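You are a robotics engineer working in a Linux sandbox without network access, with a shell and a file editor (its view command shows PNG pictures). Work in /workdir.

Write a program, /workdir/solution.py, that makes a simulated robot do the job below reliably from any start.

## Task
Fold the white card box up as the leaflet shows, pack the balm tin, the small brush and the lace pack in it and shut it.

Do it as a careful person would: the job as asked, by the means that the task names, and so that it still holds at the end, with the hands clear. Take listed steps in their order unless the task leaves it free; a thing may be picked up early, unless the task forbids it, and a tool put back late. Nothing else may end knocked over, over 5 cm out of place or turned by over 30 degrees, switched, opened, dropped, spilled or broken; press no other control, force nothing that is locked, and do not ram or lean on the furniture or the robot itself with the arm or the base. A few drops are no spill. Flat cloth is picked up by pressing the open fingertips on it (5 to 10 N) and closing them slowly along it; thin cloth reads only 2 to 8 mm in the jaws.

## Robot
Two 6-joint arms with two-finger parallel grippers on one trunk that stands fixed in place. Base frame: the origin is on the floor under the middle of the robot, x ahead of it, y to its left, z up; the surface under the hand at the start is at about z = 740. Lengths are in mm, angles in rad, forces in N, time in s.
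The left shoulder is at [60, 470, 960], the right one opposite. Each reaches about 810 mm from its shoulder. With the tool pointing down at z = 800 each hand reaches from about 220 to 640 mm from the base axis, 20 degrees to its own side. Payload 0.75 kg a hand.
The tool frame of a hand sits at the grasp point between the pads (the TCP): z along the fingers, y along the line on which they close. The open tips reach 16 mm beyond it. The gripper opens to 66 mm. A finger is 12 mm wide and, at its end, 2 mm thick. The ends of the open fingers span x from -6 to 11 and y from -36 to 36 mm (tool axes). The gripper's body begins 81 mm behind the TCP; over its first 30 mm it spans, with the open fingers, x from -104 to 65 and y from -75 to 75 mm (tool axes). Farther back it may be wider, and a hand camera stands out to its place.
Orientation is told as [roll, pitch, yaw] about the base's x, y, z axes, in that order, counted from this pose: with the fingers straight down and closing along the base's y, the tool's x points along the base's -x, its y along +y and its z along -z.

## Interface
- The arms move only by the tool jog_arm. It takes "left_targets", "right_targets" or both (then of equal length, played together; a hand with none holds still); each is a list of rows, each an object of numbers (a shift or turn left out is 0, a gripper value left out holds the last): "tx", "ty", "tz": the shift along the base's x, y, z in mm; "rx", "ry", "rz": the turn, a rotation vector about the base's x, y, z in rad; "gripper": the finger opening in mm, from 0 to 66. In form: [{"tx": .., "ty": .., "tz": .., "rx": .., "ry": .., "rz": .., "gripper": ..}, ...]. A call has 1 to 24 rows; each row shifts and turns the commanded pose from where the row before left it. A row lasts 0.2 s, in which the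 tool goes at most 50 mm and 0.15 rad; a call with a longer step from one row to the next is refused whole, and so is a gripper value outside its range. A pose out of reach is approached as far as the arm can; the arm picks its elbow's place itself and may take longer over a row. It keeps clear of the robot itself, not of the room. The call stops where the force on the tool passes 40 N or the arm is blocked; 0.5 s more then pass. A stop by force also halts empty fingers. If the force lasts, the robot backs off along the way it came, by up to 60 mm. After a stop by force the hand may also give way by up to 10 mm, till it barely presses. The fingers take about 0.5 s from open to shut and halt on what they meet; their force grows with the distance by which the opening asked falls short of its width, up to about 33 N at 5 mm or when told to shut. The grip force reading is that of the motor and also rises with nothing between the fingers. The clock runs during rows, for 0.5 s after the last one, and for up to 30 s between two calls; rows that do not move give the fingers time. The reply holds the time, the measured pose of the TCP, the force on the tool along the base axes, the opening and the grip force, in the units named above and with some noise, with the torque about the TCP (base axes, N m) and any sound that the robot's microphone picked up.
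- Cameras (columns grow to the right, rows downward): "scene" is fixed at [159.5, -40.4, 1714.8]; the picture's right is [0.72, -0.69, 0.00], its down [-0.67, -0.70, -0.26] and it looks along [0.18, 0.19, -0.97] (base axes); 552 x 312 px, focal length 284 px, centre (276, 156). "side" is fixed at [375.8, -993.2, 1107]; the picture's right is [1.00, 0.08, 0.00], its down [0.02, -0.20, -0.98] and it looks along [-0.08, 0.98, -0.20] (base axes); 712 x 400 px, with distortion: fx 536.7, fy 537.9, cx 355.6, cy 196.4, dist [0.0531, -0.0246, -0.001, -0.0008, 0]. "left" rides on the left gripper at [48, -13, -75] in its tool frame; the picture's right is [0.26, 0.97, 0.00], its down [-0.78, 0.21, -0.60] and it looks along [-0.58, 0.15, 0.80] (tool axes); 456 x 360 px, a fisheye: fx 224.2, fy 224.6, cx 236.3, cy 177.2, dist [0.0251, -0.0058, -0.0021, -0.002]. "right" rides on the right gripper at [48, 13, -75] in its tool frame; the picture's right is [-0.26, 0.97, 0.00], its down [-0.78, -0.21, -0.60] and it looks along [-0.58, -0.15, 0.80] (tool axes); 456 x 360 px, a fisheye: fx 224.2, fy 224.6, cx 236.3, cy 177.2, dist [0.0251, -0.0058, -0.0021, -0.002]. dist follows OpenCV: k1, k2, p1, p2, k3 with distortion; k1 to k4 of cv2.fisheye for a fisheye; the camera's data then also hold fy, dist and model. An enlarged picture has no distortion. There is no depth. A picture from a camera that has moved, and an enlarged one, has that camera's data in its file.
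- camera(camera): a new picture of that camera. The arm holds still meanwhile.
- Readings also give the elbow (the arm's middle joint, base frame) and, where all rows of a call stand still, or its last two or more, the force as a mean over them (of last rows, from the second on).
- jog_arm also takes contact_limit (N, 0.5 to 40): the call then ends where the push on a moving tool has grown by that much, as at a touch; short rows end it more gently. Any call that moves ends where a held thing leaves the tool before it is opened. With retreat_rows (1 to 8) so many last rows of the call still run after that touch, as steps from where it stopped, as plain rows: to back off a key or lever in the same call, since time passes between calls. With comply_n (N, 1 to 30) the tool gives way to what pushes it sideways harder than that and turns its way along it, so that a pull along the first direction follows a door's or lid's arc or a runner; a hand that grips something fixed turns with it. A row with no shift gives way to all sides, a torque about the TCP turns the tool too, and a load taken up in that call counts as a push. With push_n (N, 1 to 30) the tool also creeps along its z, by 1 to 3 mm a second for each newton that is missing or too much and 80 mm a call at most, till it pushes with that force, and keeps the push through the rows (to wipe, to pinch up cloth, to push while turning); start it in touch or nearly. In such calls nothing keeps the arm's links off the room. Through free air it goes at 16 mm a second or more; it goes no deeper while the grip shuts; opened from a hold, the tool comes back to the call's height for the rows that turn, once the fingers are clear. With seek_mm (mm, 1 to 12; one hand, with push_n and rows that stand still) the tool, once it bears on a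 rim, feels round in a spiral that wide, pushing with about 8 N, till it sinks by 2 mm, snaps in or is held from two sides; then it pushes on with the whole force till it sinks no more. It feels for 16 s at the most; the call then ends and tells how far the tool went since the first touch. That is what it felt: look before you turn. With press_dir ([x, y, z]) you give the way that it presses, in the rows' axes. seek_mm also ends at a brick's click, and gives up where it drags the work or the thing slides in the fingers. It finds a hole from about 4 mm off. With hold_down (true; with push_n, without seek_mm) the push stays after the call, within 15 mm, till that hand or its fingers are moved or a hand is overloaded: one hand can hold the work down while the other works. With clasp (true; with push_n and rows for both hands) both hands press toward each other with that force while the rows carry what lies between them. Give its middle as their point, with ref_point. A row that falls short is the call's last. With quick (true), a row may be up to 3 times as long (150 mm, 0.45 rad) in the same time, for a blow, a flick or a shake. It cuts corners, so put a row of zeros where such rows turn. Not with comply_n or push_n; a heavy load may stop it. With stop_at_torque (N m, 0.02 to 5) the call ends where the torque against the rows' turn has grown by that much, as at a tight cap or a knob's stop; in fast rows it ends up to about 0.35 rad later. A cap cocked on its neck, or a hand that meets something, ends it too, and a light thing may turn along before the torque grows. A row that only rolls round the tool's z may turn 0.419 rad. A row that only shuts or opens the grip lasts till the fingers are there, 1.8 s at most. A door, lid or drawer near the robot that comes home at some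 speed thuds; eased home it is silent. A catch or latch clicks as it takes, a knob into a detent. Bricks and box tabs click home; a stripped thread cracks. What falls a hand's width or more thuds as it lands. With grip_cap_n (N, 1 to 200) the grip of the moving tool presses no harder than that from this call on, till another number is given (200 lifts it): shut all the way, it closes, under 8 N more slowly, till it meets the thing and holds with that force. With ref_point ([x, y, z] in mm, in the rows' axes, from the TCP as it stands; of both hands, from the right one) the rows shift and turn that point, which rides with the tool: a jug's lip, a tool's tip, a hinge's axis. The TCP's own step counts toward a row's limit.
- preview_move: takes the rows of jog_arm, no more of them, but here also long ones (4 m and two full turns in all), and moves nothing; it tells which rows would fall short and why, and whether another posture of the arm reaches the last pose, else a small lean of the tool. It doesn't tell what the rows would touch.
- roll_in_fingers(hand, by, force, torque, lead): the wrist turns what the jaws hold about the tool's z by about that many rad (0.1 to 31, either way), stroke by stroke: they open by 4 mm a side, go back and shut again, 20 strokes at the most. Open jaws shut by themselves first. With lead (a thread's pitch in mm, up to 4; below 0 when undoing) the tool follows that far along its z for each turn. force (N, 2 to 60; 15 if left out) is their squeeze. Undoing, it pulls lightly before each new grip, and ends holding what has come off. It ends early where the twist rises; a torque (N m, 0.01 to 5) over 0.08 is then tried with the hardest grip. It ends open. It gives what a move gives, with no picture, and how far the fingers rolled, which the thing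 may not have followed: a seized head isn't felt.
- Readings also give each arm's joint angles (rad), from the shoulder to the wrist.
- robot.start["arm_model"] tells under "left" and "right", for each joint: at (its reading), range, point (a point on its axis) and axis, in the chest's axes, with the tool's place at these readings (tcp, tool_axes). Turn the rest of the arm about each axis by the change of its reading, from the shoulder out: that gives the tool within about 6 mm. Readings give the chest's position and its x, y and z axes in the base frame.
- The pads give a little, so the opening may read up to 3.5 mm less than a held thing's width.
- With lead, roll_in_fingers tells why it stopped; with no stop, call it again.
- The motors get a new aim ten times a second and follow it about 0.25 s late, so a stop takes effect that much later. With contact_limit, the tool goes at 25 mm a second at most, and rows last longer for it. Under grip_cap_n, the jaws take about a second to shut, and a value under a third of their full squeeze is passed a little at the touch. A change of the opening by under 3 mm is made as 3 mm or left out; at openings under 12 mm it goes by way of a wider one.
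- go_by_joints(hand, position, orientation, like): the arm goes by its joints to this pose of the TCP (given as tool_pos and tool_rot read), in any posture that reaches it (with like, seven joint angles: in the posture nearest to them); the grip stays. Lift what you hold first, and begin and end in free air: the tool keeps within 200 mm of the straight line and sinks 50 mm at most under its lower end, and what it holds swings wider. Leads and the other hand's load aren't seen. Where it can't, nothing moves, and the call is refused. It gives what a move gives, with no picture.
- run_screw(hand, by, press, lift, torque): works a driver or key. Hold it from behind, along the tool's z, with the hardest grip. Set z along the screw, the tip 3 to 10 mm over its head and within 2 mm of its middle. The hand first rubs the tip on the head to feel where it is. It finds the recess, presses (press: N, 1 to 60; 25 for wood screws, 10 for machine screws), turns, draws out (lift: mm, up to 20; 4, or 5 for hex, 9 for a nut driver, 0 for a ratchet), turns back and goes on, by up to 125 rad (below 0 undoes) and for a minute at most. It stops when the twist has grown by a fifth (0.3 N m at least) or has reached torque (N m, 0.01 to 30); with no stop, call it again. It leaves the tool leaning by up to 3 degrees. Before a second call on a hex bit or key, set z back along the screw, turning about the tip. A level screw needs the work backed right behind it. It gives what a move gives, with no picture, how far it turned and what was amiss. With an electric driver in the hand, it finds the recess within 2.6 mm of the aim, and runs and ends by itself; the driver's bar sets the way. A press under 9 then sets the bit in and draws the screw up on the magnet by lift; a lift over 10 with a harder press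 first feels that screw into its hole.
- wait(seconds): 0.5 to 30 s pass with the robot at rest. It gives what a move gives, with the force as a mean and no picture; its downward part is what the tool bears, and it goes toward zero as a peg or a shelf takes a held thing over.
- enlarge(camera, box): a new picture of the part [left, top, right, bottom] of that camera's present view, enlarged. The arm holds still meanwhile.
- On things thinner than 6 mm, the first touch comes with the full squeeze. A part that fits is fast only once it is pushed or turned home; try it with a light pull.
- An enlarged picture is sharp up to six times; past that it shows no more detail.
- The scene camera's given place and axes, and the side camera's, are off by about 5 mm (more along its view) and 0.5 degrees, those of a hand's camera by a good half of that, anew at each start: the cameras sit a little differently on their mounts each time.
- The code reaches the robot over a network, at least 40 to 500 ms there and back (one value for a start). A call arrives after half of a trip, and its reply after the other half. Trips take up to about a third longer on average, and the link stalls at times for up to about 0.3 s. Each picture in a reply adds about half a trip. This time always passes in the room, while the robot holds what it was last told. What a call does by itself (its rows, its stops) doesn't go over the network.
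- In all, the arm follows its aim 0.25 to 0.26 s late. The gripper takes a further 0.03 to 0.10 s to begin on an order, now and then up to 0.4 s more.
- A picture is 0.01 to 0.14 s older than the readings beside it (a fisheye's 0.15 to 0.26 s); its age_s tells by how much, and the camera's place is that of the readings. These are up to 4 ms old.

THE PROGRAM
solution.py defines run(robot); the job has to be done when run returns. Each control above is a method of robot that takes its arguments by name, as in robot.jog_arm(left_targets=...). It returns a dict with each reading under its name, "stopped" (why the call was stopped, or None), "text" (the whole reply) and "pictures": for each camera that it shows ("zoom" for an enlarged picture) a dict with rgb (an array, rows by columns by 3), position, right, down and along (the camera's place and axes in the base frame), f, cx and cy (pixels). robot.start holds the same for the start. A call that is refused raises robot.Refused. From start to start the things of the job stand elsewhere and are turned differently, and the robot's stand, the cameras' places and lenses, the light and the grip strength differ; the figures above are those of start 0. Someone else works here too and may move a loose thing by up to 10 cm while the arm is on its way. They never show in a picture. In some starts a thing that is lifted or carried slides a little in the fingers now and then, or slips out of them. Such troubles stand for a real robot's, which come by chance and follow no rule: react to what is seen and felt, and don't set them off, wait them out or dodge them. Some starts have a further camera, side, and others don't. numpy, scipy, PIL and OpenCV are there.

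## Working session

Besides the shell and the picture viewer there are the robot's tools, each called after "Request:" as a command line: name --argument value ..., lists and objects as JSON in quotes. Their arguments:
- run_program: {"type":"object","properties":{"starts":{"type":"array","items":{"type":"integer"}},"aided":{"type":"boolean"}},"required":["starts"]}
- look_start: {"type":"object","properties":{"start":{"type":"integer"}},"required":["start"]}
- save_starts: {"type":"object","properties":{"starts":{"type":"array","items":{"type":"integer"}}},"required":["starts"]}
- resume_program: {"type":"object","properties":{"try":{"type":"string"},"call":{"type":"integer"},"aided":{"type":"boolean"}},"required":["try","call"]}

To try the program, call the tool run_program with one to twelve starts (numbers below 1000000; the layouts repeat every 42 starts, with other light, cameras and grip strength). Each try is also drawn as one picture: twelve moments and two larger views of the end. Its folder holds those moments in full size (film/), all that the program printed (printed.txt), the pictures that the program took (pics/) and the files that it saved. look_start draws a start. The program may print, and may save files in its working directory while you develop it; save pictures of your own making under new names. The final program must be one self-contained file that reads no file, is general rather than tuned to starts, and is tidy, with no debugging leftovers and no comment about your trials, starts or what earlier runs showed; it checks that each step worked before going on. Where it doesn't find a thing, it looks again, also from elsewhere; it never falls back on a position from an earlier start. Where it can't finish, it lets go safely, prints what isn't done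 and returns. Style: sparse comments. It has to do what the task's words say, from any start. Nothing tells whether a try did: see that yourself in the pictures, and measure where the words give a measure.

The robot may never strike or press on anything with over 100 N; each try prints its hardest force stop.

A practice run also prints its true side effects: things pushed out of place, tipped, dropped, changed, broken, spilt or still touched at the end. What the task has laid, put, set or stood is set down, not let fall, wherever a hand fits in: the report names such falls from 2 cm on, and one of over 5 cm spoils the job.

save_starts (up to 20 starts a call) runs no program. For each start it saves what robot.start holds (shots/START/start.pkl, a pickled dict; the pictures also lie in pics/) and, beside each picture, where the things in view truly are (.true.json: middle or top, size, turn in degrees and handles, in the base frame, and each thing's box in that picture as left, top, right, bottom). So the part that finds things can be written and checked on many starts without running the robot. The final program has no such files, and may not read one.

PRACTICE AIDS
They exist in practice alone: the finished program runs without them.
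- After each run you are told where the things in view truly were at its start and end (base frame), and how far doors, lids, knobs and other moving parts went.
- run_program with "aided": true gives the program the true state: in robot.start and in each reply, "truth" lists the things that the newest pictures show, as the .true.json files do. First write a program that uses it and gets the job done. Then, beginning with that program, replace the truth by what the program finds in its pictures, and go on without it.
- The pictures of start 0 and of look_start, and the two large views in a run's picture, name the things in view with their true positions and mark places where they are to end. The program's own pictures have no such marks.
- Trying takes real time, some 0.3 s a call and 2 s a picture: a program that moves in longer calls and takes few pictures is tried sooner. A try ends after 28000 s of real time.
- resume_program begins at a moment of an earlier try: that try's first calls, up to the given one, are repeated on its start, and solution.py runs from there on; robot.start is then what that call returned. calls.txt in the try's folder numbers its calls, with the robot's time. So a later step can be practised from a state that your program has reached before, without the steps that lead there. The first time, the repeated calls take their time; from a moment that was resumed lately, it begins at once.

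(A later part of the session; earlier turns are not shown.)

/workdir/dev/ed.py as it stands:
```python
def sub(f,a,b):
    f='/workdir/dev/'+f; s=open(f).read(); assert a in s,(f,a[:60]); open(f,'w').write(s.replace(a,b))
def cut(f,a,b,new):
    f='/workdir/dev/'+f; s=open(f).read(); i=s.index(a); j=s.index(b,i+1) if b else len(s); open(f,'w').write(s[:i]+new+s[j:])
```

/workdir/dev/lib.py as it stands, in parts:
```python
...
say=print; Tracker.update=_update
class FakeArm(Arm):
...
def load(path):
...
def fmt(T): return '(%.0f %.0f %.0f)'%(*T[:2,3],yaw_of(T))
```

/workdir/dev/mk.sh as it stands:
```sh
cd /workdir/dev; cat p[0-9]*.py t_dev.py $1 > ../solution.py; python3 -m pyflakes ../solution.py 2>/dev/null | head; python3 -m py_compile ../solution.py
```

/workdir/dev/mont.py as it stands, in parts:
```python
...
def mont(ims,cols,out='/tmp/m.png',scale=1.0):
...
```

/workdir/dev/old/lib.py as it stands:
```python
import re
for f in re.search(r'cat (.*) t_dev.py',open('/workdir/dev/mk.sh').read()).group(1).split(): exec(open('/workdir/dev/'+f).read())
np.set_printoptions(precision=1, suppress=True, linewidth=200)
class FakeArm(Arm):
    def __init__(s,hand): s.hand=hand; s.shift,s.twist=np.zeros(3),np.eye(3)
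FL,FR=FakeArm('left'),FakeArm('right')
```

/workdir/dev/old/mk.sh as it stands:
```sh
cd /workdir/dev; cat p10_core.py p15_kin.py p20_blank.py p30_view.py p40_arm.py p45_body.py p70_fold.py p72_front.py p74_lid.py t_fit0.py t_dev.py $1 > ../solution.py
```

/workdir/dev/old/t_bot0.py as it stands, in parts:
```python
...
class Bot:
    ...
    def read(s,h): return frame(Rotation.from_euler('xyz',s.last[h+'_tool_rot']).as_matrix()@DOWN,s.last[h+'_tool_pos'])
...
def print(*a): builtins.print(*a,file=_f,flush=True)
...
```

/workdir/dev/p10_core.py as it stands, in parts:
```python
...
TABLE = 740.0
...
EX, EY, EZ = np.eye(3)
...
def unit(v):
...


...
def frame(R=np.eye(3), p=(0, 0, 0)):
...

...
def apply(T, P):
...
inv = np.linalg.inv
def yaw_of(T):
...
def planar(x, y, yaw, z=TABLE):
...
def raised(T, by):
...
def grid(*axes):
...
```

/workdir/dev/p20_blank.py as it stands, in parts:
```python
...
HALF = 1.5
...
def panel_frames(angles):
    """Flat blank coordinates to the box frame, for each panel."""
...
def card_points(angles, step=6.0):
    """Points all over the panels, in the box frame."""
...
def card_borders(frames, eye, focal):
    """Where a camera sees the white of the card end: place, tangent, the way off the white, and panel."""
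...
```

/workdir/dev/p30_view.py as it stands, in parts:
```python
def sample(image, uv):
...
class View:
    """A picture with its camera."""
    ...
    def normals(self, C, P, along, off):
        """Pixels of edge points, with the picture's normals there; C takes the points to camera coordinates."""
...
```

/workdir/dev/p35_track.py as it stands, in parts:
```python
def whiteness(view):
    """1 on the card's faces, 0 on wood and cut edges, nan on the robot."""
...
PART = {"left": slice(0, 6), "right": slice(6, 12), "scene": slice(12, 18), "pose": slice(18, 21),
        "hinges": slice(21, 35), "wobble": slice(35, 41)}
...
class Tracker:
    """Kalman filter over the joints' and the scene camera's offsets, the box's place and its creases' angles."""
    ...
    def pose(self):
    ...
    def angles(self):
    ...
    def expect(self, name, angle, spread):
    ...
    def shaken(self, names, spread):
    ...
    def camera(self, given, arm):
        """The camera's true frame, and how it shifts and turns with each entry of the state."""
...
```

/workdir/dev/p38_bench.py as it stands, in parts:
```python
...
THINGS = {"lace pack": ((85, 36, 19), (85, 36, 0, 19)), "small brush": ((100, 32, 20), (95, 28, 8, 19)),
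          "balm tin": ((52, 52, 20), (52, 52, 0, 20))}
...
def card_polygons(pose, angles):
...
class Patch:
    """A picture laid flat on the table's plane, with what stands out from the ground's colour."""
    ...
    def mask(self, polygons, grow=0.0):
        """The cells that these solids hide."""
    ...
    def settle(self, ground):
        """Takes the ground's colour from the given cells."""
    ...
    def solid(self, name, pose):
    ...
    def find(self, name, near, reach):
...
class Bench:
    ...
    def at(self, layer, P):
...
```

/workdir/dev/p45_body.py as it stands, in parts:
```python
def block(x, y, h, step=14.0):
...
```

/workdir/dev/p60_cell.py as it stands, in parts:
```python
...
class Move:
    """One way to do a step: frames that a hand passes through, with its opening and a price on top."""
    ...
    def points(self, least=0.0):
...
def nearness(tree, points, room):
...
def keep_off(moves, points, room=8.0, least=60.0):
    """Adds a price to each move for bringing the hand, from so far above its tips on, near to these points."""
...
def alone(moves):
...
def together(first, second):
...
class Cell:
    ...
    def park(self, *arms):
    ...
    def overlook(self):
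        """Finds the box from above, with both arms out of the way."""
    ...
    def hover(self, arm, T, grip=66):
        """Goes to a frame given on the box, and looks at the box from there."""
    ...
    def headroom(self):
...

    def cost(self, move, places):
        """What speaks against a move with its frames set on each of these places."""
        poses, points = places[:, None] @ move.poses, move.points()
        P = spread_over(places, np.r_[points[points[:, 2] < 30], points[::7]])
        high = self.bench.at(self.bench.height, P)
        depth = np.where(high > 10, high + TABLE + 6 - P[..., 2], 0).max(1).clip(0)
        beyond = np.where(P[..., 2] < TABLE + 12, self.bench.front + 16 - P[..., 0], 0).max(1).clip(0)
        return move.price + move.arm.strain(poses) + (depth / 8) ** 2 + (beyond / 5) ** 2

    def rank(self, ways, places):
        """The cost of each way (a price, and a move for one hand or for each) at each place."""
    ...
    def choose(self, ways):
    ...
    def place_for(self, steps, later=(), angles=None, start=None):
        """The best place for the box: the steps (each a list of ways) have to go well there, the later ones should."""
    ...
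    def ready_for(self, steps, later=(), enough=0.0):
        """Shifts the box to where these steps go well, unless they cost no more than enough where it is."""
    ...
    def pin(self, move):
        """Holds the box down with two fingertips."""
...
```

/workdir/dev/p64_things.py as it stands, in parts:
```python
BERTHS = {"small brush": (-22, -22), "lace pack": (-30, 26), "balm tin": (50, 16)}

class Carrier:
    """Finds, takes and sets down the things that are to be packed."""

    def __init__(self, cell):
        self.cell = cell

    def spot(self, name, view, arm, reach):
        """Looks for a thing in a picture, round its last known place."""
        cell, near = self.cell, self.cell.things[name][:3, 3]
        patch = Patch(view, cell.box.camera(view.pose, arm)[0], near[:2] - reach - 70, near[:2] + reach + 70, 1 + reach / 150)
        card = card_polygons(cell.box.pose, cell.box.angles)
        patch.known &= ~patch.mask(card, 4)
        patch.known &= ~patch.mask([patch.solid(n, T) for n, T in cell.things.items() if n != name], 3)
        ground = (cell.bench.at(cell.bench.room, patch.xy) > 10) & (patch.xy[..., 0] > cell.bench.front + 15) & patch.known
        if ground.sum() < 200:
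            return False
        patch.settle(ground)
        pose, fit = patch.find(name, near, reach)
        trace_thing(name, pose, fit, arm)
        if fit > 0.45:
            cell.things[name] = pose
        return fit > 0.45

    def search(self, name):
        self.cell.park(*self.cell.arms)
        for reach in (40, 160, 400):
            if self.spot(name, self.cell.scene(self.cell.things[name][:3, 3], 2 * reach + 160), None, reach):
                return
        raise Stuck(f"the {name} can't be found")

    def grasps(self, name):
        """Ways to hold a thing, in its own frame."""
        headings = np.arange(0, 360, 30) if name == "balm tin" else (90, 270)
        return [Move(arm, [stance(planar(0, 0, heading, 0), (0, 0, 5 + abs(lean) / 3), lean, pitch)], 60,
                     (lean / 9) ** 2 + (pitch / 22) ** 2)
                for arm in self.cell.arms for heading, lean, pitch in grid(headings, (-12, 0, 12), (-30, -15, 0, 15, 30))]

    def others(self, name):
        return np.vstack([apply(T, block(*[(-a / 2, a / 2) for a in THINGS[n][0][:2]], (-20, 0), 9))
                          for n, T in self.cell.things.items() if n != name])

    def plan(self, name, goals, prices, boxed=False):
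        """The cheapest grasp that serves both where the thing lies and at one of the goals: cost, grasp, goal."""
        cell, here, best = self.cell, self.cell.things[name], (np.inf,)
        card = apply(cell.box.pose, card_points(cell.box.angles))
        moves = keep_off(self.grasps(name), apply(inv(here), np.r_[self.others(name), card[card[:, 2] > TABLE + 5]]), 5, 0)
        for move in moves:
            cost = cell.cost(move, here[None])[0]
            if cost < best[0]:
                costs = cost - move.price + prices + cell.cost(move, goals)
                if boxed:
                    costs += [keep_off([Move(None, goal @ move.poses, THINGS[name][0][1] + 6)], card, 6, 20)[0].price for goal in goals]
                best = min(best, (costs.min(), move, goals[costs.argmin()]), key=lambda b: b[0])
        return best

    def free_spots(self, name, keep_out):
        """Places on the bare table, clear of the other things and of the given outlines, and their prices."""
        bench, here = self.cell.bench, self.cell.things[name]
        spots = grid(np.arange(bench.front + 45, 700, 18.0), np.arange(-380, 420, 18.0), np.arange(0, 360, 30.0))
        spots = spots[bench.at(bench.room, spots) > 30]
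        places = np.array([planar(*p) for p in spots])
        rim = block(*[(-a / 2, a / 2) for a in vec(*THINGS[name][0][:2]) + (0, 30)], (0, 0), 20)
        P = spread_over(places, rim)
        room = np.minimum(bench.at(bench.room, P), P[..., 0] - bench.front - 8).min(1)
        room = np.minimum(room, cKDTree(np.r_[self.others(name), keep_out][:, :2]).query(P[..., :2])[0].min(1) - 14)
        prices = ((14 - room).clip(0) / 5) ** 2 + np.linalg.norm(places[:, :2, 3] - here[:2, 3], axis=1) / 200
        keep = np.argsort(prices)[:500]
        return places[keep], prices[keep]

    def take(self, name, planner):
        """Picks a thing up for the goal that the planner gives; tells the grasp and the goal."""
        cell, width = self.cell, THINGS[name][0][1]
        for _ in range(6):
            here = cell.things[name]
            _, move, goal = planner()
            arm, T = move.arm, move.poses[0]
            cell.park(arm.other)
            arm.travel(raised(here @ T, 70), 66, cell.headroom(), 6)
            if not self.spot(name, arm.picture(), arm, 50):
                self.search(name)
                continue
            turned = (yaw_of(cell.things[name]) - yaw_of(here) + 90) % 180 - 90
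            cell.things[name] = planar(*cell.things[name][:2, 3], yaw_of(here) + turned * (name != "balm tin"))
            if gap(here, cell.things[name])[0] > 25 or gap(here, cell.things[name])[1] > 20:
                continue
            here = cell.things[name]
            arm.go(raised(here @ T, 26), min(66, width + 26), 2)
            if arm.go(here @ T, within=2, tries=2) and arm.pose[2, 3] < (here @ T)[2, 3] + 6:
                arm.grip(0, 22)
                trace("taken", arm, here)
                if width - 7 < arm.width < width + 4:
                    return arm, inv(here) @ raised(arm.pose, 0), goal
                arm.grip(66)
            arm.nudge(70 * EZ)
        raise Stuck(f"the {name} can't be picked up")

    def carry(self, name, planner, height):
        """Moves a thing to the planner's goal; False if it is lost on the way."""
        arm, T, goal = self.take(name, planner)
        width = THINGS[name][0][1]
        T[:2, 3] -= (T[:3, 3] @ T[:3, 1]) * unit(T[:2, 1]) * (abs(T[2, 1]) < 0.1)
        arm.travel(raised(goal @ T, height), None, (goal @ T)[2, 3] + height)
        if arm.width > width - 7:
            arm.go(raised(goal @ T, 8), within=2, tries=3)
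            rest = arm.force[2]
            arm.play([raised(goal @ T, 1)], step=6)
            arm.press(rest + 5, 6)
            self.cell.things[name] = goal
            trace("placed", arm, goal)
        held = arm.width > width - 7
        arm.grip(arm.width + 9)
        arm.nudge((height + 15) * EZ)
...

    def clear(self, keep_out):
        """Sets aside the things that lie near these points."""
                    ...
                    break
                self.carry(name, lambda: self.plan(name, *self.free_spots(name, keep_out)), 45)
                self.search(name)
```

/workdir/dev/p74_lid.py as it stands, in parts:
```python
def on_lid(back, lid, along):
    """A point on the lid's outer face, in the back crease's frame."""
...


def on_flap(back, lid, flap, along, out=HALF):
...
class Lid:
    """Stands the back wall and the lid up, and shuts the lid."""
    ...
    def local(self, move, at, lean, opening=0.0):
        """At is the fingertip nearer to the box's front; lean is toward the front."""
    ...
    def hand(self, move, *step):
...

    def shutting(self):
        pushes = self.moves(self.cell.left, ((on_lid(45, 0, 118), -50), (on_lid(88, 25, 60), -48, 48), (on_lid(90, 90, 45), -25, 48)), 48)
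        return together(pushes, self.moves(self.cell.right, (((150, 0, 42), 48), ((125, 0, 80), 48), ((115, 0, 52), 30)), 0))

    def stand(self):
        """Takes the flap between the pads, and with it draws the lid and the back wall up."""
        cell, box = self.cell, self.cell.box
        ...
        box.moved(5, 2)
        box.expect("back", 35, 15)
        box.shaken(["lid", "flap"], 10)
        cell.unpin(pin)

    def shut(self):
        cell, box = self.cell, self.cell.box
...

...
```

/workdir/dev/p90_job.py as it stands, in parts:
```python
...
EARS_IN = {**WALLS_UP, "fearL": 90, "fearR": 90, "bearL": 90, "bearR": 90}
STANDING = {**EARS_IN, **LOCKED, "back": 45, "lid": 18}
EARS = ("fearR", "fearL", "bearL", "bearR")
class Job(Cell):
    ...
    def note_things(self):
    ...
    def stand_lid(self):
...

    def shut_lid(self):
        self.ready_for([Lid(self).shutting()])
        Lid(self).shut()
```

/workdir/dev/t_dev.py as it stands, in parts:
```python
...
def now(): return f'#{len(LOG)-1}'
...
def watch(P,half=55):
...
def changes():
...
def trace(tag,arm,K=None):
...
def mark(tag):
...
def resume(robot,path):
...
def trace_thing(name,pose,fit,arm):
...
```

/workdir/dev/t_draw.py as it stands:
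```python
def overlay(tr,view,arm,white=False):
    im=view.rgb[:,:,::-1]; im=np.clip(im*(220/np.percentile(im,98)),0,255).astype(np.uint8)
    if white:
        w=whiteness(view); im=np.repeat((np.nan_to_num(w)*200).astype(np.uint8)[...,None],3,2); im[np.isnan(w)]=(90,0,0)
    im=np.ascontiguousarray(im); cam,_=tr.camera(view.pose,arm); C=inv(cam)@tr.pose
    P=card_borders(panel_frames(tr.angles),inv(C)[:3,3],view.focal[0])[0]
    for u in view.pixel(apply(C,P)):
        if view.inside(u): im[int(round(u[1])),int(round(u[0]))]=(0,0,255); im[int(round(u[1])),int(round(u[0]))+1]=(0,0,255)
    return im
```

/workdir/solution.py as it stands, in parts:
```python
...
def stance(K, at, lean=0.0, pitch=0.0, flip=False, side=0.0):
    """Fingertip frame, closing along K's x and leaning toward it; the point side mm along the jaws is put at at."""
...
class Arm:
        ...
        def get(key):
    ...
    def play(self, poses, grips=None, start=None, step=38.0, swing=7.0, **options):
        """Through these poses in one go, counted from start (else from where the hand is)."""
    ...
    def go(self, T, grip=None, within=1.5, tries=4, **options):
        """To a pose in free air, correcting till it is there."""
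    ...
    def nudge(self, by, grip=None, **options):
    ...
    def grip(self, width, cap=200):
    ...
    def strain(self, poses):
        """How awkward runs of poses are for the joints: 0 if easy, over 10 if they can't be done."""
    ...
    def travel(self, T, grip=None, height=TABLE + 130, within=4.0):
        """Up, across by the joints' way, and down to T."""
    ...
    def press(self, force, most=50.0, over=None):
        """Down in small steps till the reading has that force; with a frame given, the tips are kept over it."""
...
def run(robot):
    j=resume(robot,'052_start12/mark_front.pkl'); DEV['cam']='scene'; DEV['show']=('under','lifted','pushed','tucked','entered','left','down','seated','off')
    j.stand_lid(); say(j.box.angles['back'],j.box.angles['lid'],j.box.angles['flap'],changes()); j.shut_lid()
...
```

```bash
cd /workdir/dev; cp p64_things.py p74_lid.py p90_job.py old/ ; cat > /tmp/ed1.py <<'EOF'
exec(open('/workdir/dev/ed.py').read())
cut('p64_things.py','    def grasps(self, name):','    def free_spots(', '''    def others(self, name):
        return np.vstack([apply(T, body_of(n)) for n, T in self.cell.things.items() if n != name])

    def round_about(self, name):
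        box = self.cell.box
        card = apply(box.pose, card_points(box.angles))
        return np.r_[self.others(name), card[card[:, 2] > TABLE + 5]]

    def grasps(self, name):
        """Ways to hold a thing, in its own frame, priced for taking it where it lies."""
        here = self.cell.things[name]
        ways = grid(np.arange(0, 360, 30), [0], PITCHES) if name == "balm tin" else grid((90, 270), (-12, 0, 12), PITCHES)
        moves = [Move(arm, [stance(planar(0, 0, heading, 0), (0, 0, 5 + abs(lean) / 3), lean, pitch)], 60,
                      (lean / 9) ** 2 + (pitch / 22) ** 2, heading=heading) for arm in self.cell.arms for heading, lean, pitch in ways]
        for move in keep_off(moves, apply(inv(here), self.round_about(name)), 5, 0):
            move.price = self.cell.cost(move, here[None])[0]
        return sorted(moves, key=lambda move: move.price)[:40]

    def stowing(self, name):
        """Ways to set a thing down at its berth in the box."""
        moves = []
        for grasp in self.grasps(name):
            for heading in (90, 270):
                berth = planar(*BERTHS[name], heading - grasp.heading, HALF)
                moves.append(Move(grasp.arm, berth @ grasp.poses, THINGS[name][0][1] + 6, grasp.price, grasp=grasp, berth=berth))
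        return alone(keep_off(moves, card_points(self.cell.box.angles), 6, 20))

    def into_box(self, name):
        move, = self.cell.choose(self.stowing(name))
        return move.grasp, self.cell.box.pose @ move.berth

    def aside(self, name, keep_out, near=None):
        """The grasp and the free spot that together cost least."""
        goals, prices = self.free_spots(name, keep_out, near)
        options = [(prices + self.cell.cost(move, goals), move) for move in self.grasps(name)[:20]]
        costs, move = min(options, key=lambda option: option[0].min())
        return move, goals[costs.argmin()]

''')
sub('p64_things.py','def free_spots(self, name, keep_out):','def free_spots(self, name, keep_out, near):')
sub('p64_things.py','''        prices = ((14 - room).clip(0) / 5) ** 2 + np.linalg.norm(places[:, :2, 3] - here[:2, 3], axis=1) / 200
''','''        prices = ((14 - room).clip(0) / 5) ** 2 + np.linalg.norm(places[:, :2, 3] - (here[:2, 3] if near is None else near), axis=1) / 150
''')
sub('p64_things.py','_, move, goal = planner()','move, goal = planner()')
sub('p64_things.py','inv(here) @ raised(arm.pose, 0), goal','inv(here) @ arm.pose, goal')
cut('p64_things.py','    def carry(self','    def clear(self','''    def height_between(self, name, start, goal):
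        """How high a thing has to be lifted on its way."""
        bench, P = self.cell.bench, self.round_about(name)
        line = np.linspace(start[:2, 3], goal[:2, 3], 30)
        off, reach = cKDTree(line).query(P[:, :2])[0], THINGS[name][0][0] / 2
        fixed = bench.at(bench.fixed[1], line[:, None] + grid(*[(-reach / 2, 0, reach / 2)] * 2)).clip(0, 80)
        return max(16, fixed.max(), *(P[:, 2] - TABLE - (off - reach - 12).clip(0, 90) * 100 ** (off > 150))) + 14

    def carry(self, name, planner):
        """Moves a thing to the planner's goal; False if it is lost on the way."""
        arm, T, goal = self.take(name, planner)
        least, height = arm.width - 5, self.height_between(name, self.cell.things[name], goal)
        T[:2, 3] -= (T[:3, 3] @ T[:3, 1]) * unit(T[:2, 1]) * (abs(T[2, 1]) < 0.1)
        for _ in range(2):
            if arm.width > least and arm.pose[2, 3] < TABLE + height - 2:
                arm.go(raised(arm.pose, TABLE + T[2, 3] + height - arm.pose[2, 3]), within=4, tries=3)
        trace("up", arm, goal)
        if arm.width > least:
            arm.travel(raised(goal @ T, height - goal[2, 3] + TABLE), None, TABLE + T[2, 3] + height, 3)
            trace("over", arm, goal)
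        if arm.width > least:
            arm.go(raised(goal @ T, 13), within=2.5, tries=3)
            arm.press(max(arm.force[2], 2) + 5, 24, goal @ T)
            self.cell.things[name] = goal
            trace("placed", arm, goal)
        held = arm.width > least
        arm.grip(least + 13)
        arm.play([arm.pose @ frame(p=-25 * EZ), raised(arm.pose @ frame(p=-50 * EZ), 40)])
        return held

''')
sub('p64_things.py','self.carry(name, lambda: self.plan(name, *self.free_spots(name, keep_out)), 45)','self.carry(name, lambda: self.aside(name, keep_out))')
sub('p64_things.py','''

class Carrier:''','''PITCHES = (-30, -15, 0, 15, 30)


def body_of(name):
    """Points on a thing's surface."""
    length, width, height = THINGS[name][0]
    P = block((-length / 2, length / 2), (-width / 2, width / 2), (-height, 0), 9)
    if name == "balm tin":
        P[:, :2] *= width / 2 / np.linalg.norm(P[:, :2], axis=1, keepdims=True).clip(width / 2)
    return P


class Carrier:''')
cut('p74_lid.py','    def shut(self):',None,'''    def raise_lid(self, push, pin):
        """Pushes the lid up and over while the other hand holds the front wall down."""
        cell, box = self.cell, self.cell.box
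        cell.park(push.arm)
        cell.hover(pin.arm, self.local(pin, (150, 0, 130), 10), 50)
        back, lid = box.angles["back"], box.angles["lid"]
        ridge, out, start = self.hand(pin, (139, 0, 51), 46), box.pose[:3, 1], self.pushing(push, back, lid, 116)
        pin.arm.go(raised(ridge, 30), 0, 4, 2)
        pin.arm.go(raised(ridge, 10), within=1.5)
        pin.arm.press(16, 22, ridge)
        trace("pinned", pin.arm)
        push.arm.travel(frame(p=60 * out + 30 * EZ) @ start, PUSHER, cell.headroom() + 20)
        push.arm.go(frame(p=22 * out) @ start, within=3)
        path = [(back, lid, 116), (62, 16, 100), (78, 20, 76), (87, 26, 56), (89, 38, 45), (89, 52, 45), (89, 64, 45)]
        for a, b in zip(path, path[1:]):
            push.arm.play([self.pushing(push, *step) for step in np.linspace(a, b, 4)[1:]], step=14)
            trace("pushed", push.arm)
        push.arm.go(self.pushing(push, *path[-1]), within=2, tries=2)
        trace("pushed", push.arm)
        pin.arm.play([frame(p=-by * out + up * EZ) @ ridge for by, up in ((4, 8), (45, 14), (45, 85))])
        trace("unpinned", push.arm)

    def pushing(self, move, back, lid, along=45):
        return self.hand(move, on_lid(back, lid, along), np.interp(back + lid, (110, 150, 180), (-50, -42, -28)), PUSHER)

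    def shut(self):
        cell, box = self.cell, self.cell.box
        push, tuck = cell.choose(self.shutting())
        self.raise_lid(push, tuck)

        def tucking(lid, angle):
            return self.hand(tuck, on_flap(89, lid, angle, 25), 46)
        tuck.arm.go(tucking(64, 12), within=3)
        tuck.arm.play([tucking(64, angle) for angle in (35, 55, 75, 95, 112)], step=5)
        tuck.arm.go(tucking(64, 112), within=2, tries=2)
        trace("tucked", tuck.arm)
        for lid in (69, 73, 77):
            tuck.arm.play([tucking(lid, 108)], step=5)
            push.arm.play([self.pushing(push, 89, lid)], step=5)
            trace("entered", tuck.arm)
        tuck.arm.play([self.hand(tuck, at, 46) for at in ((160, 0, 66), (160, 0, 110))])
        trace("left", tuck.arm)
        push.arm.go(self.pushing(push, 89, 88), within=2, tries=2)
        trace("down", push.arm)
        top = self.hand(tuck, (115, 0, 50), 30)
        tuck.arm.go(raised(top, 20), within=3)
        tuck.arm.play([raised(top, 6)], step=5)
        tuck.arm.go(top, within=1.5, tries=3)
        trace("seated", tuck.arm)
        push.arm.play([push.arm.pose @ frame(p=-70 * EZ)])
        trace("off", push.arm)
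        tuck.arm.nudge(60 * EZ)
        trace("off", tuck.arm)


''')
cut('p74_lid.py','    def shutting(self):','    def stand(self):','''    def shutting(self):
        pushes = ((on_lid(28, 13, 116), -50, PUSHER), (on_lid(87, 26, 56), -48, PUSHER), (on_lid(90, 90, 45), -28, PUSHER))
        tucks = (((139, 0, 50), 46), ((185, 0, 62), 46), ((125, 0, 80), 46), ((115, 0, 52), 30))
        return together(self.moves(self.cell.left, pushes, PUSHER), self.moves(self.cell.right, tucks, 0))

''')
sub('p74_lid.py','def on_lid(','PUSHER = 55\n\n\ndef on_lid(')
sub('p74_lid.py','''        box.expect("back", 35, 15)
        box.shaken(["lid", "flap"], 10)
''','''        for name, spread in (("back", 6), ("lid", 3), ("flap", 6)):
            box.expect(name, AJAR[name], spread)
''')
sub('p74_lid.py','PUSHER = 55\n','AJAR = {"back": 28, "lid": 13, "flap": 38}\nPUSHER = 55\n')
sub('p90_job.py','"back": 45, "lid": 18}','**AJAR}')
sub('p90_job.py','''    def shut_lid(self):
''','''    def pack(self):
        carrier = Carrier(self)
        for name in BERTHS:
            self.ready_for([carrier.stowing(other) for other in self.loose], [Lid(self).shutting()], 4 * len(self.loose))
            say(now(), name, "cost %.1f" % self.rank(carrier.stowing(name), self.box.pose[None]).min())
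            held = carrier.carry(name, lambda: carrier.into_box(name))
            self.loose.remove(name)
            self.note_things()
            self.overlook()
            t = TRUE["things"][name]; say(now(), name, held, apply(inv(TRUE["pose"]), t["centre"]), t["yaw"] - yaw_of(TRUE["pose"]), changes())
        mark("packed")

    def shut_lid(self):
''')
EOF
python3 /tmp/ed1.py; cat > e3.py <<'EOF'
@guarded
def run(robot):
    j=resume(robot,'052_start12/mark_front.pkl'); DEV['cam']='scene'; DEV['show']=('pinned','unpinned','pushed','tucked','entered','left','down','seated','off'); DEV['tell']=('taken','up','over','placed')
    j.stand_lid(); j.pack(); j.shut_lid()
    j.park(*j.arms); j.robot.wait(seconds=5); watch(j.box.pose[:3,3],90); say(changes())
EOF
sh mk.sh e3.py; cat > d12.py <<'EOF'
exec(open('lib.py').read())
j=load('053_start12/mark_stood.pkl')['job']; C=Carrier(j); t=time.time()
for n in BERTHS:
    w=C.stowing(n); r=j.rank(w,j.box.pose[None]); m=w[r.argmin()][1]; print(n,fmt(j.things[n]),r.min(),m.arm.hand,m.grasp.price,C.height_between(n,j.things[n],j.box.pose@m.berth),time.time()-t)
print(fmt(j.box.pose),fmt(j.place_for([C.stowing(n) for n in BERTHS],[Lid(j).shutting()])),DEV['total'],time.time()-t)
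EOF
python3 d12.py
```

```text
small brush (358 -208 2) 5.449163005593136 right 0.0 64.85078139220491 0.16131973266601562
lace pack (551 -106 58) 6.801762545292513 right 4.904839784131166 64.91193478024229 0.31414031982421875
balm tin (482 -195 -8) 18.15674716348908 right 9.686798889718379 64.91193478024229 0.5388579368591309
(344 30 -19) (335 -60 -27) 15.871991 7.225171089172363
```

```bash
cd /workdir/dev; cat > /tmp/ed1.py <<'EOF'
exec(open('/workdir/dev/ed.py').read())
cut('p64_things.py','        here = self.cell.things[name]\n        ways = grid','    def stowing(','''        here, best = self.cell.things[name], []
        headings = np.arange(0, 360, 30) if name == "balm tin" else (90, 270)
        near = cKDTree(apply(inv(here), self.round_about(name)))
        for arm in self.cell.arms:
            for lean, pitch in grid((-12, 0, 12), (-30, -15, 0, 15, 30)):
                moves = [Move(arm, [stance(planar(0, 0, heading, 0), (0, 0, 5 + abs(lean) / 3), lean, pitch)], 60,
                              (lean / 9) ** 2 + (pitch / 22) ** 2, heading=heading) for heading in headings]
                for move in moves:
                    move.price = self.cell.cost(move, here[None])[0] + nearness(near, move.points(), 5)
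                best += sorted(moves, key=lambda move: move.price)[:2]
        return sorted(best, key=lambda move: move.price)[:40]

''')
sub('p64_things.py','PITCHES = (-30, -15, 0, 15, 30)\n','')
EOF
python3 /tmp/ed1.py; cat > d12.py <<'EOF'
exec(open('lib.py').read())
j=load('053_start12/mark_stood.pkl')['job']; C=Carrier(j); t=time.time()
for n in BERTHS:
    w=C.stowing(n); r=j.rank(w,j.box.pose[None]); m=w[r.argmin()][1]; print(n,fmt(j.things[n]),r.min(),m.arm.hand,m.grasp.price,C.height_between(n,j.things[n],j.box.pose@m.berth),time.time()-t)
    g=C.grasps(n)[0]; print(g.price,g.heading,g.arm.strain(j.things[n]@g.poses))
print(fmt(j.box.pose),fmt(j.place_for([C.stowing(n) for n in BERTHS],[Lid(j).shutting()]*3)),DEV['total'],time.time()-t)
im=cv2.applyColorMap((j.bench.height.clip(0,127)*2).astype(np.uint8),cv2.COLORMAP_JET)[::-1,::-1]; cv2.imwrite('/tmp/m.png',cv2.resize(im,None,fx=1.5,fy=1.5))
print(j.bench.at(j.bench.height,j.things['balm tin'][:3,3]+grid(np.arange(-45,46,15),np.arange(-45,46,15),[0])).reshape(7,7))
EOF
python3 d12.py
```

```text
small brush (358 -208 2) 5.449163005593136 right 0.0 64.85078139220491 0.11131000518798828
0.0 90 0.0
lace pack (551 -106 58) 6.801762545292513 right 4.904839784131166 64.91193478024229 0.2771933078765869
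3.1658631788514047 270 2.6190141055412625e-05
balm tin (482 -195 -8) 13.10897710905944 right 12.060361242174405 64.91193478024229 0.6906704902648926
8.265625 0 0.0
(344 30 -19) (305 -60 0) 16.04497 7.675118446350098
[[ 0.  0.  0.  0.  0.  0.  0.]
 [ 0.  0. 22. 22. 22.  0.  0.]
 [ 0. 22. 22. 22. 22. 22.  0.]
 [ 0. 22. 22. 22. 22. 22.  0.]
 [ 0. 22. 22. 22. 22. 22.  0.]
 [ 0.  0. 22. 22. 22.  0.  0.]
 [ 0.  0.  0.  0.  0.  0. 22.]]
```

```bash
cd /workdir/dev; cat > /tmp/ed1.py <<'EOF'
exec(open('/workdir/dev/ed.py').read())
sub('p60_cell.py','def cost(self, move, places):','def cost(self, move, places, loose=True):')
sub('p60_cell.py','high = self.bench.at(self.bench.height, P)','high = self.bench.at(self.bench.height if loose else self.bench.fixed[1], P)')
sub('p64_things.py','self.cell.cost(move, here[None])[0] + nearness','self.cell.cost(move, here[None], False)[0] + nearness')
sub('p64_things.py','self.cell.cost(move, goals), move)','self.cell.cost(move, goals, False), move)')
sub('p90_job.py','[Lid(self).shutting()], 4 * len(self.loose))','[Lid(self).shutting()] * 3, 7 * len(self.loose))')
EOF
python3 /tmp/ed1.py; python3 d12.py | head -7; sh mk.sh e3.py
```

```text
small brush (358 -208 2) 5.449163005593136 right 0.0 64.85078139220491 0.18315887451171875
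0.0 90 0.0
lace pack (551 -106 58) 4.736494230514643 right 2.839571469353297 64.91193478024229 0.45413970947265625
1.8595303223724602 270 2.6190141055412625e-05
balm tin (482 -195 -8) 2.785539466822992 right 2.2426538108356286 64.91193478024229 1.0971391201019287
0.0 0 0.0
(344 30 -19) (305 -45 0) 5.687517 9.185307025909424
```

Request:
resume_program --try "052_start12" --call 1517 --aided true

```text
start 12: the program ran to its end; ended at 2149 s after 238 calls; force stops 0; side effects: none; picture: runs/054_start12/film.png
truly, at the start (base frame, mm): white card box middle [392.0, 300.0, 741.0], turned -7.0 degrees; balm tin middle [303.0, -1.0, 750.0], turned -113.0 degrees; white card box inside top [392.0, 302.0, 743.0], turned -7.0 degrees; small brush middle [383.0, -189.0, 750.0], turned -138.0 degrees; lace pack middle [504.0, -46.0, 749.0], turned 39.0 degrees; white card box back wall middle [404.0, 395.0, 741.0], turned to -0.0 degrees (shut 90.0, open 0.0); white card box left side middle [277.0, 313.0, 741.0], turned to 0.0 degrees (shut 90.0, open 0.0); white card box left back ear middle [288.0, 409.0, 741.0], turned to 0.0 degrees (shut 90.0, open 0.0); white card box front wall middle [381.0, 204.0, 741.0], turned to -0.0 degrees (shut 90.0, open 0.0); white card box right side middle [508.0, 286.0, 741.0], turned to 0.0 degrees (shut 90.0, open 0.0); white card box right back ear middle [519.0, 381.0, 741.0], turned to 0.0 degrees (shut 90.0, open 0.0); white card box wall top middle [378.0, 177.0, 741.0], turned to -0.0 degrees (shut 90.0, open 0.0); white card box lid middle [414.0, 486.0, 741.0], turned to 0.0 degrees (shut 90.0, open 0.0); white card box left front ear middle [266.0, 217.0, 741.0], turned to -0.0 degrees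 (shut 90.0, open 0.0); white card box inner wall middle [374.0, 149.0, 741.0], turned to 0.0 degrees (shut 90.0, open 0.0); white card box right front ear middle [496.0, 189.0, 741.0], turned to -0.0 degrees (shut 90.0, open 0.0)
truly, at the end (base frame, mm): white card box middle [329.0, 15.0, 741.0], turned -20.0 degrees; balm tin middle [382.0, 15.0, 753.0], turned 123.0 degrees; white card box inside top [330.0, 17.0, 743.0], turned -20.0 degrees; small brush middle [299.0, -5.0, 753.0], turned 162.0 degrees; lace pack middle [311.0, 46.0, 752.0], turned 160.0 degrees; brown cream jar middle [320.0, -355.0, 760.0], turned -90.0 degrees; white cream jar middle [395.0, -355.0, 760.0], turned -90.0 degrees; blue cream dauber middle [320.0, -285.0, 769.0], turned -90.0 degrees; black cream dauber middle [395.0, -285.0, 769.0], turned -90.0 degrees; black cream jar middle [470.0, -355.0, 760.0], turned -90.0 degrees
truly, parts that move: white card box back wall turns from 90 (shut) to 0 (open) degrees: -0 at the start, -0 to 90.5 on the way, 87.5 at the end; white card box left side turns from 90 (shut) to 0 (open) degrees: 0 at the start, 0 to 89.7 on the way, 89.7 at the end; white card box left back ear turns from 90 (shut) to 0 (open) degrees: 0 at the start, 0 to 92.3 on the way, 89.4 at the end; white card box front wall turns from 90 (shut) to 0 (open) degrees: -0 at the start, -0 to 90.6 on the way, 89.6 at the end; white card box right side turns from 90 (shut) to 0 (open) degrees: 0 at the start, 0 to 89.7 on the way, 89.7 at the end; white card box right back ear turns from 90 (shut) to 0 (open) degrees: 0 at the start, 0 to 92.1 on the way, 89.4 at the end; white card box wall top turns from 90 (shut) to 0 (open) degrees: -0 at the start, -0 to 78.3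 on the way, 78 at the end; white card box lid turns from 90 (shut) to 0 (open) degrees: 0 at the start, -1.1 to 93.4 on the way, 93.4 at the end
solution.py:671: RuntimeWarning: overflow encountered in multiply
  far = cv2.distanceTransform(free, cv2.DIST_L2, 5) * self.cell
```

```bash
cd /workdir/dev; cat ../runs/054_start12/out.txt | cut -c1-170
```

```text
#25 look l BAD 46/79 err 5 -0 1
#45 look s BAD 157/286 err 9 16 1 lid 13/-1?3
MARK stood 1563
#46 small brush cost 0.6
#54 taken [-2.1  0.   3.5] w31.1 g20 Fz2 
#56 up [-122.1  204.4   66.9] w31.1 g20 Fz-3 
#60 over [-2.  -1.2 67. ] w31.1 g19 Fz-3 
#76 placed [-2.6  0.4  3.1] w31.1 g20 Fz9 
#82 look s BAD 208/356 err 6 8 0
#83 small brush True [-21.9 -21.8  11.5] 180.0 front=90 top=78 inner=101 back=27 flap=50 sideR=89 fearR=90 bearR=87 wingR=91 sideL=89 fearL=90 bearL=89 wingL=93 | 335 27 
#83 lace pack cost 4.7
#94 taken [0.1 1.5 6.9] w37.4 g19 Fz3 
#96 up [-282.8   84.2   69.2] w37.1 g18 Fz-4 
#101 over [-0.1  1.7 69.3] w37.1 g18 Fz-3 
#120 placed [-0.2  0.9  7. ] w37.1 g18 Fz7 
#126 lace pack True [-29.1  21.4  10.5] 179.0  | 335 26 741 -20 0
#126 balm tin cost 2.7
#132 taken [-0.1 -2.2  7.1] w50.8 g20 Fz2 
#134 up [-234.7   79.6   69. ] w50.8 g19 Fz-6 
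#138 over [-0.7 -2.4 68.5] w50.8 g20 Fz-4 
#153 placed [-1.  -3.   6.7] w50.8 g19 Fz7 
#159 look s ok 229/368 err 6 7 0 back 19/27?2 lid 7/-1?2
#159 balm tin True [49.5 15.9 11.5] 143.0  | 334 26 741 -20 0
MARK packed 1676
#162 look r ok 90/125 err 7 8 0 back 20/27?2 lid 7/-1?2
#180 pinned [  1.7 -66.7  54.7] w0.0 g26 Fz14 |  | 335 27 742 -20 0
#187 pushed [ -5.2 138.7 103.9] w54.9 g0 Fz-5 | back=66 lid=5 | 334 26 742 -20 0
#189 pushed [  1.9  89.9 111.9] w54.9 g0 Fz1 | back=86 lid=7 bearR=89 | 334 26 742 -20 0
#191 pushed [ 2.7 76.  81.2] w54.6 g0 Fz5 | back=90 lid=13 | 334 26 742 -20 1
#193 pushed [ 3.  64.5 68.5] w54.9 g1 Fz6 | lid=33 | 334 26 741 -20 0
#195 pushed [ 0.2 59.5 60.3] w54.9 g0 Fz6 | lid=46 | 334 26 741 -20 0
#197 pushed [ 0.  53.9 52.8] w55.3 g1 Fz7 | lid=62 | 334 26 741 -20 0
#199 pushed [ 0.1 53.8 52.7] w55.3 g0 Fz6 |  | 334 26 741 -20 0
#201 unpinned [-2.4 49.5 52.6] w54.9 g0 Fz5 |  | 330 23 741 -20 0
#208 tucked [  1.6 -49.6  82.2] w0.0 g25 Fz-1 | back=85 lid=72 flap=117 | 333 25 741 -20 0
#211 entered [  1.  -49.9  80.2] w0.0 g25 Fz1 | flap=119 | 333 25 741 -20 0
#214 entered [ -4.2 -54.2  68.4] w0.0 g26 Fz1 | lid=77 flap=110 | 333 26 741 -20 0
#217 entered [ -4.  -55.8  57.8] w0.0 g26 Fz2 | lid=80 flap=104 | 335 27 741 -20 0
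#219 left [  0.3 -90.9 100.5] w0.0 g26 Fz-5 | flap=93 | 330 16 741 -20 0
#221 down [-0.7 51.3 40.2] w55.3 g1 Fz6 | back=88 lid=88 flap=91 | 330 16 741 -20 0
#228 seated [ -0.1 -44.9  47.3] w0.0 g26 Fz4 | back=90 lid=93 flap=87 bearR=92 bearL=92 | 330 16 741 -20 0
#230 off [ 1.9 86.3 91.9] w54.9 g0 Fz-3 |  | 330 16 741 -20 0
#232 off [ -1.1 -48.   90.8] w0.0 g26 Fz-5 | back=88 bearR=89 bearL=89 | 329 15 741 -20 0
 | 329 15 741 -20 0
```

View /workdir/runs/054_start12/film.png

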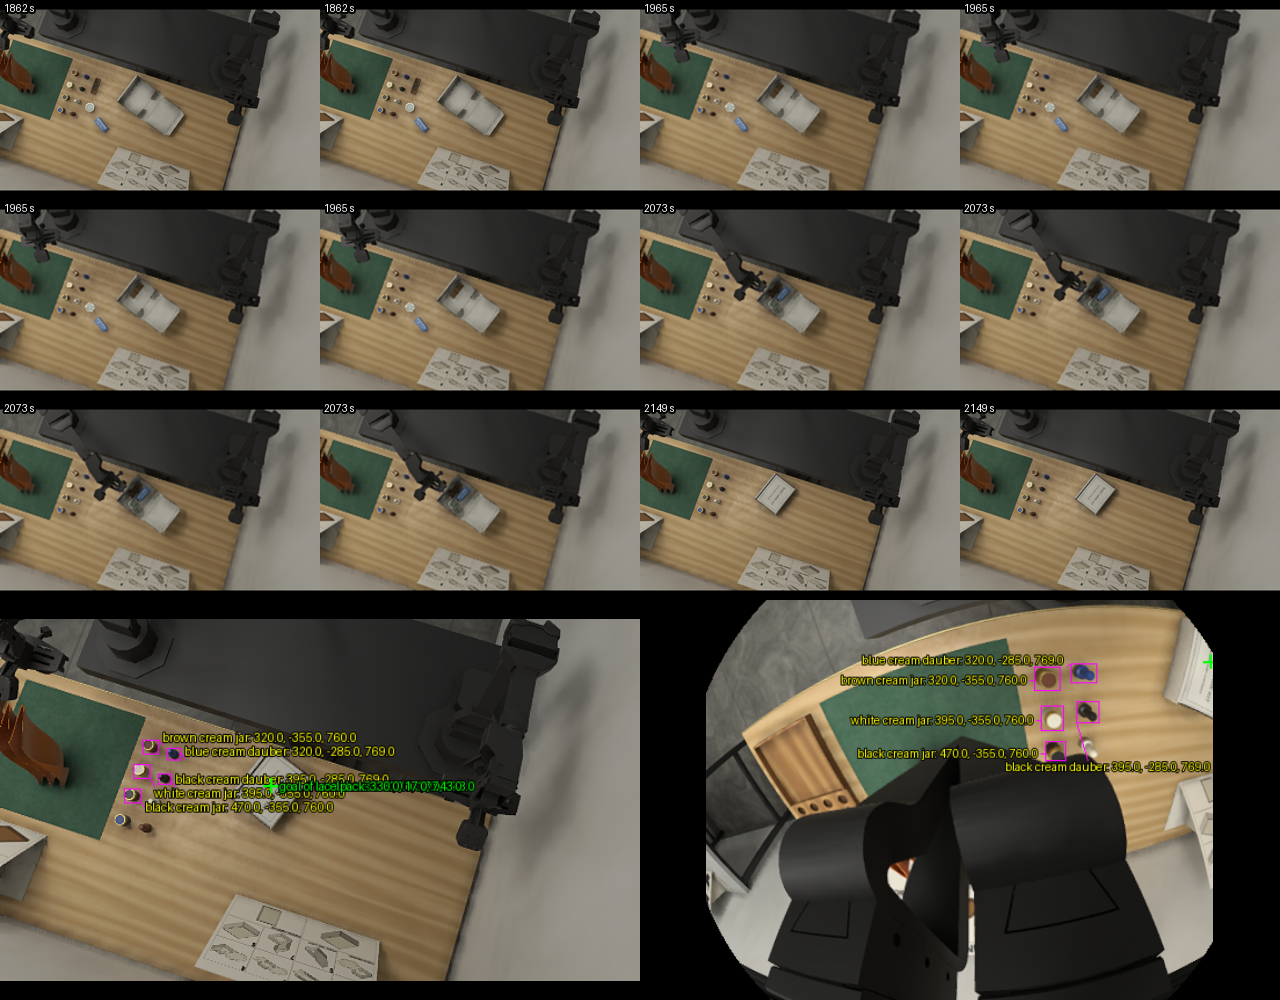

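```bash
cd /workdir/dev; cat t_draw.py; cat > d13.py <<'EOF'
# d13 run idx..: matched (green) and unmatched (red) border points
exec(open('lib.py').read())
L=pickle.load(open(glob.glob('/workdir/runs/'+sys.argv[1]+'*')[0]+'/log.pkl','rb')); ims=[]
for i in sys.argv[2:]:
    r=L[int(i)][1]; v=View(list(r['pictures'].values())[0]); tr=Tracker(); tr.x[:]=r['fit'][1]; a=r['fit'][2]; arm=None
    if a: arm=FakeArm(a[0],tr.x[PART[a[0]]]); arm.joints,arm.lens,arm.mount=a[1:]
    cam,_=tr.camera(v.pose,arm); C=inv(cam)@tr.pose; P,al,off,pan=card_borders(panel_frames(tr.angles),inv(C)[:3,3],v.focal[0]); uv,n=v.normals(C,P,al,off)
    w=whiteness(v); d=np.max([sample(w,(uv+(k-1.25)*n)[None])[0]-sample(w,(uv+(k+1.25)*n)[None])[0] for k in (-1,0,1)],0)
    for base in (np.ascontiguousarray(v.rgb[:,:,::-1]),cv2.cvtColor((np.nan_to_num(w,nan=0.3)*255).astype(np.uint8),cv2.COLOR_GRAY2BGR)):
        im=cv2.resize(base,None,fx=3,fy=3,interpolation=cv2.INTER_CUBIC)
        for p,k in zip(uv,d): cv2.circle(im,tuple(int(t) for t in (p+0.5)*3),2,(0,200,0) if k>0.2 else (0,0,255) if k<=0.2 else (255,0,0),-1)
        lo=(uv.min(0)*3-30).clip(0).astype(int); hi=(uv.max(0)*3+30).astype(int); im=im[lo[1]:hi[1],lo[0]:hi[0]]; ims.append(cv2.resize(im,(600,int(600*im.shape[0]/im.shape[1])))[:560])
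mont(ims,2)
EOF
python3 d13.py 054_start12 159 25
```

```text
def overlay(tr,view,arm,white=False):
    im=view.rgb[:,:,::-1]; im=np.clip(im*(220/np.percentile(im,98)),0,255).astype(np.uint8)
    if white:
        w=whiteness(view); im=np.repeat((np.nan_to_num(w)*200).astype(np.uint8)[...,None],3,2); im[np.isnan(w)]=(90,0,0)
    im=np.ascontiguousarray(im); cam,_=tr.camera(view.pose,arm); C=inv(cam)@tr.pose
    P=card_borders(panel_frames(tr.angles),inv(C)[:3,3],view.focal[0])[0]
    for u in view.pixel(apply(C,P)):
        if view.inside(u): im[int(round(u[1])),int(round(u[0]))]=(0,0,255); im[int(round(u[1])),int(round(u[0]))+1]=(0,0,255)
    return im
```

View /tmp/m.png

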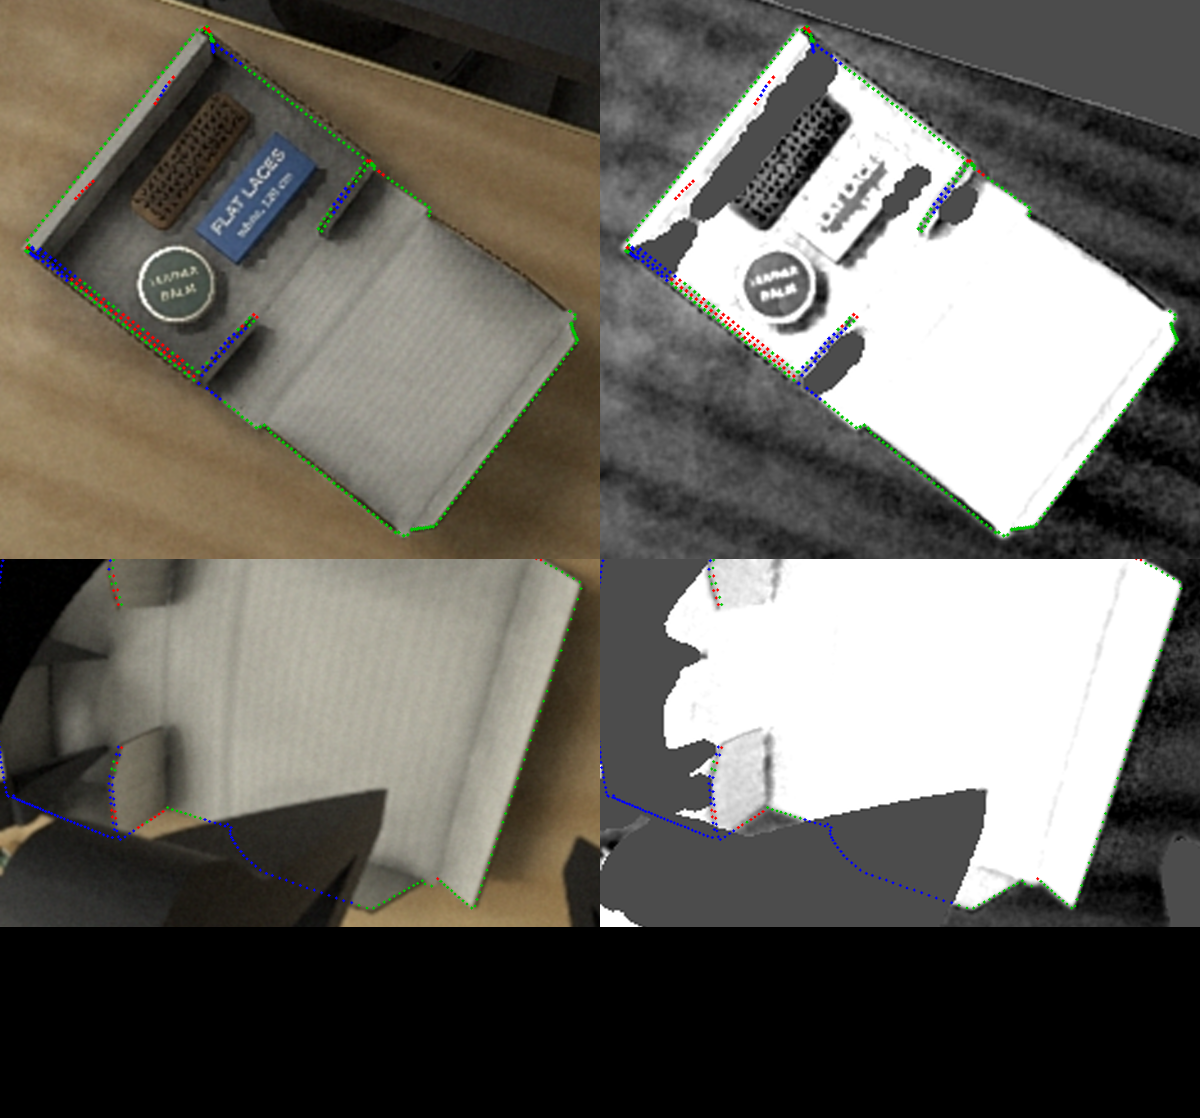

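```bash
cd /workdir/dev; cat > /tmp/ed1.py <<'EOF'
exec(open('/workdir/dev/ed.py').read())
cut('p64_things.py','    def spot(self','    def search(self','''    def spot(self, name, view, arm, reach):
        """Looks for a thing in a picture, round its last known place: on the table and on the box's floor."""
        cell, near = self.cell, self.cell.things[name][:3, 3]
        patch = Patch(view, cell.box.camera(view.pose, arm)[0], near[:2] - reach - 70, near[:2] + reach + 70, 1 + reach / 150)
        floor, *walls = card_polygons(cell.box.pose, cell.box.angles)
        seen = patch.known & ~patch.mask([patch.solid(n, T) for n, T in cell.things.items() if n != name], 3)
        table, inside = seen & ~patch.mask([floor] + walls, 4), seen & patch.mask([floor]) & ~patch.mask(walls, 2)
        bare = (cell.bench.at(cell.bench.fixed[0], patch.xy) > 10) & (patch.xy[..., 0] > cell.bench.front + 15)
        pose, fit = None, 0
        for patch.known, ground, lift in ((table, table & bare, 0), (inside, inside, 2 * HALF)):
            if ground.sum() > 200:
                patch.settle(ground)
                found, quality = patch.find(name, near, reach)
                if DEV.get("both"): say(name, lift, fmt(found), "%.2f" % quality)
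                if quality > fit:
                    pose, fit = raised(found, lift), quality
        if fit > 0.42:
            cell.things[name] = pose
        if fit: trace_thing(name, pose, fit, arm)
        return fit > 0.42

''')
EOF
python3 /tmp/ed1.py; cat > d12.py <<'EOF'
exec(open('lib.py').read())
j=load('054_start12/mark_packed.pkl')['job']; C=Carrier(j); L=pickle.load(open('/workdir/runs/054_start12/log.pkl','rb')); DEV['both']=1
base=dict(j.things); print({n:fmt(T) for n,T in base.items()})
for i in (45,82,159,162):
    r=L[i][1]; v=View(list(r['pictures'].values())[0]); a=r['fit'][2]; arm=None; j.box.x[:]=r['fit'][1]
    if a: arm=FakeArm(a[0],j.box.x[PART[a[0]]]); arm.joints,arm.lens,arm.mount=a[1:]
    print('#',i)
    for n in BERTHS:
        j.things={n:base[n]} if i<100 else dict(base); C.spot(n,v,arm,60)
EOF
python3 d12.py
```

```text
{'lace pack': '(323 65 160)', 'small brush': '(315 19 160)', 'balm tin': '(395 28 130)'}
# 45
small brush 0 (283 18 178) 0.26
small brush 3.0 (292 -5 160) 0.35
#-1 spot small s q0.35 292 -5 160 
lace pack 0 (281 92 70) 0.30
lace pack 3.0 (343 134 -8) 0.28
#-1 spot lace  s q0.30 281 92 70 
balm tin 0 (402 -25 -8) 0.28
balm tin 3.0 (430 88 -8) 0.33
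#-1 spot balm  s q0.33 430 88 -8 
# 82
small brush 0 (274 -15 160) 0.31
small brush 3.0 (317 20 162) 0.62
lace pack 0 (276 80 70) 0.30
lace pack 3.0 (335 127 168) 0.29
#-1 spot lace  s q0.30 276 80 70 
balm tin 0 (392 -42 -8) 0.28
balm tin 3.0 (340 18 -8) 0.38
#-1 spot balm  s q0.38 340 18 -8 
# 159
small brush 0 (275 -17 160) 0.32
small brush 3.0 (314 16 160) 0.47
#-1 spot small s q0.47 314 16 160 
lace pack 0 (277 72 70) 0.30
lace pack 3.0 (323 59 158) 0.47
#-1 spot lace  s q0.47 323 59 158 
balm tin 0 (429 62 -8) 0.27
balm tin 3.0 (396 37 -8) 0.42
#-1 spot balm  s q0.42 396 37 -8 
# 162
small brush 0 (274 -16 150) 0.27
small brush 3.0 (310 11 162) 0.64
lace pack 0 (290 16 70) 0.28
lace pack 3.0 (322 62 158) 0.64
balm tin 0 (416 -21 -8) 0.27
balm tin 3.0 (343 56 -8) 0.28
#-1 spot balm  r q0.28 343 56 -8 
```

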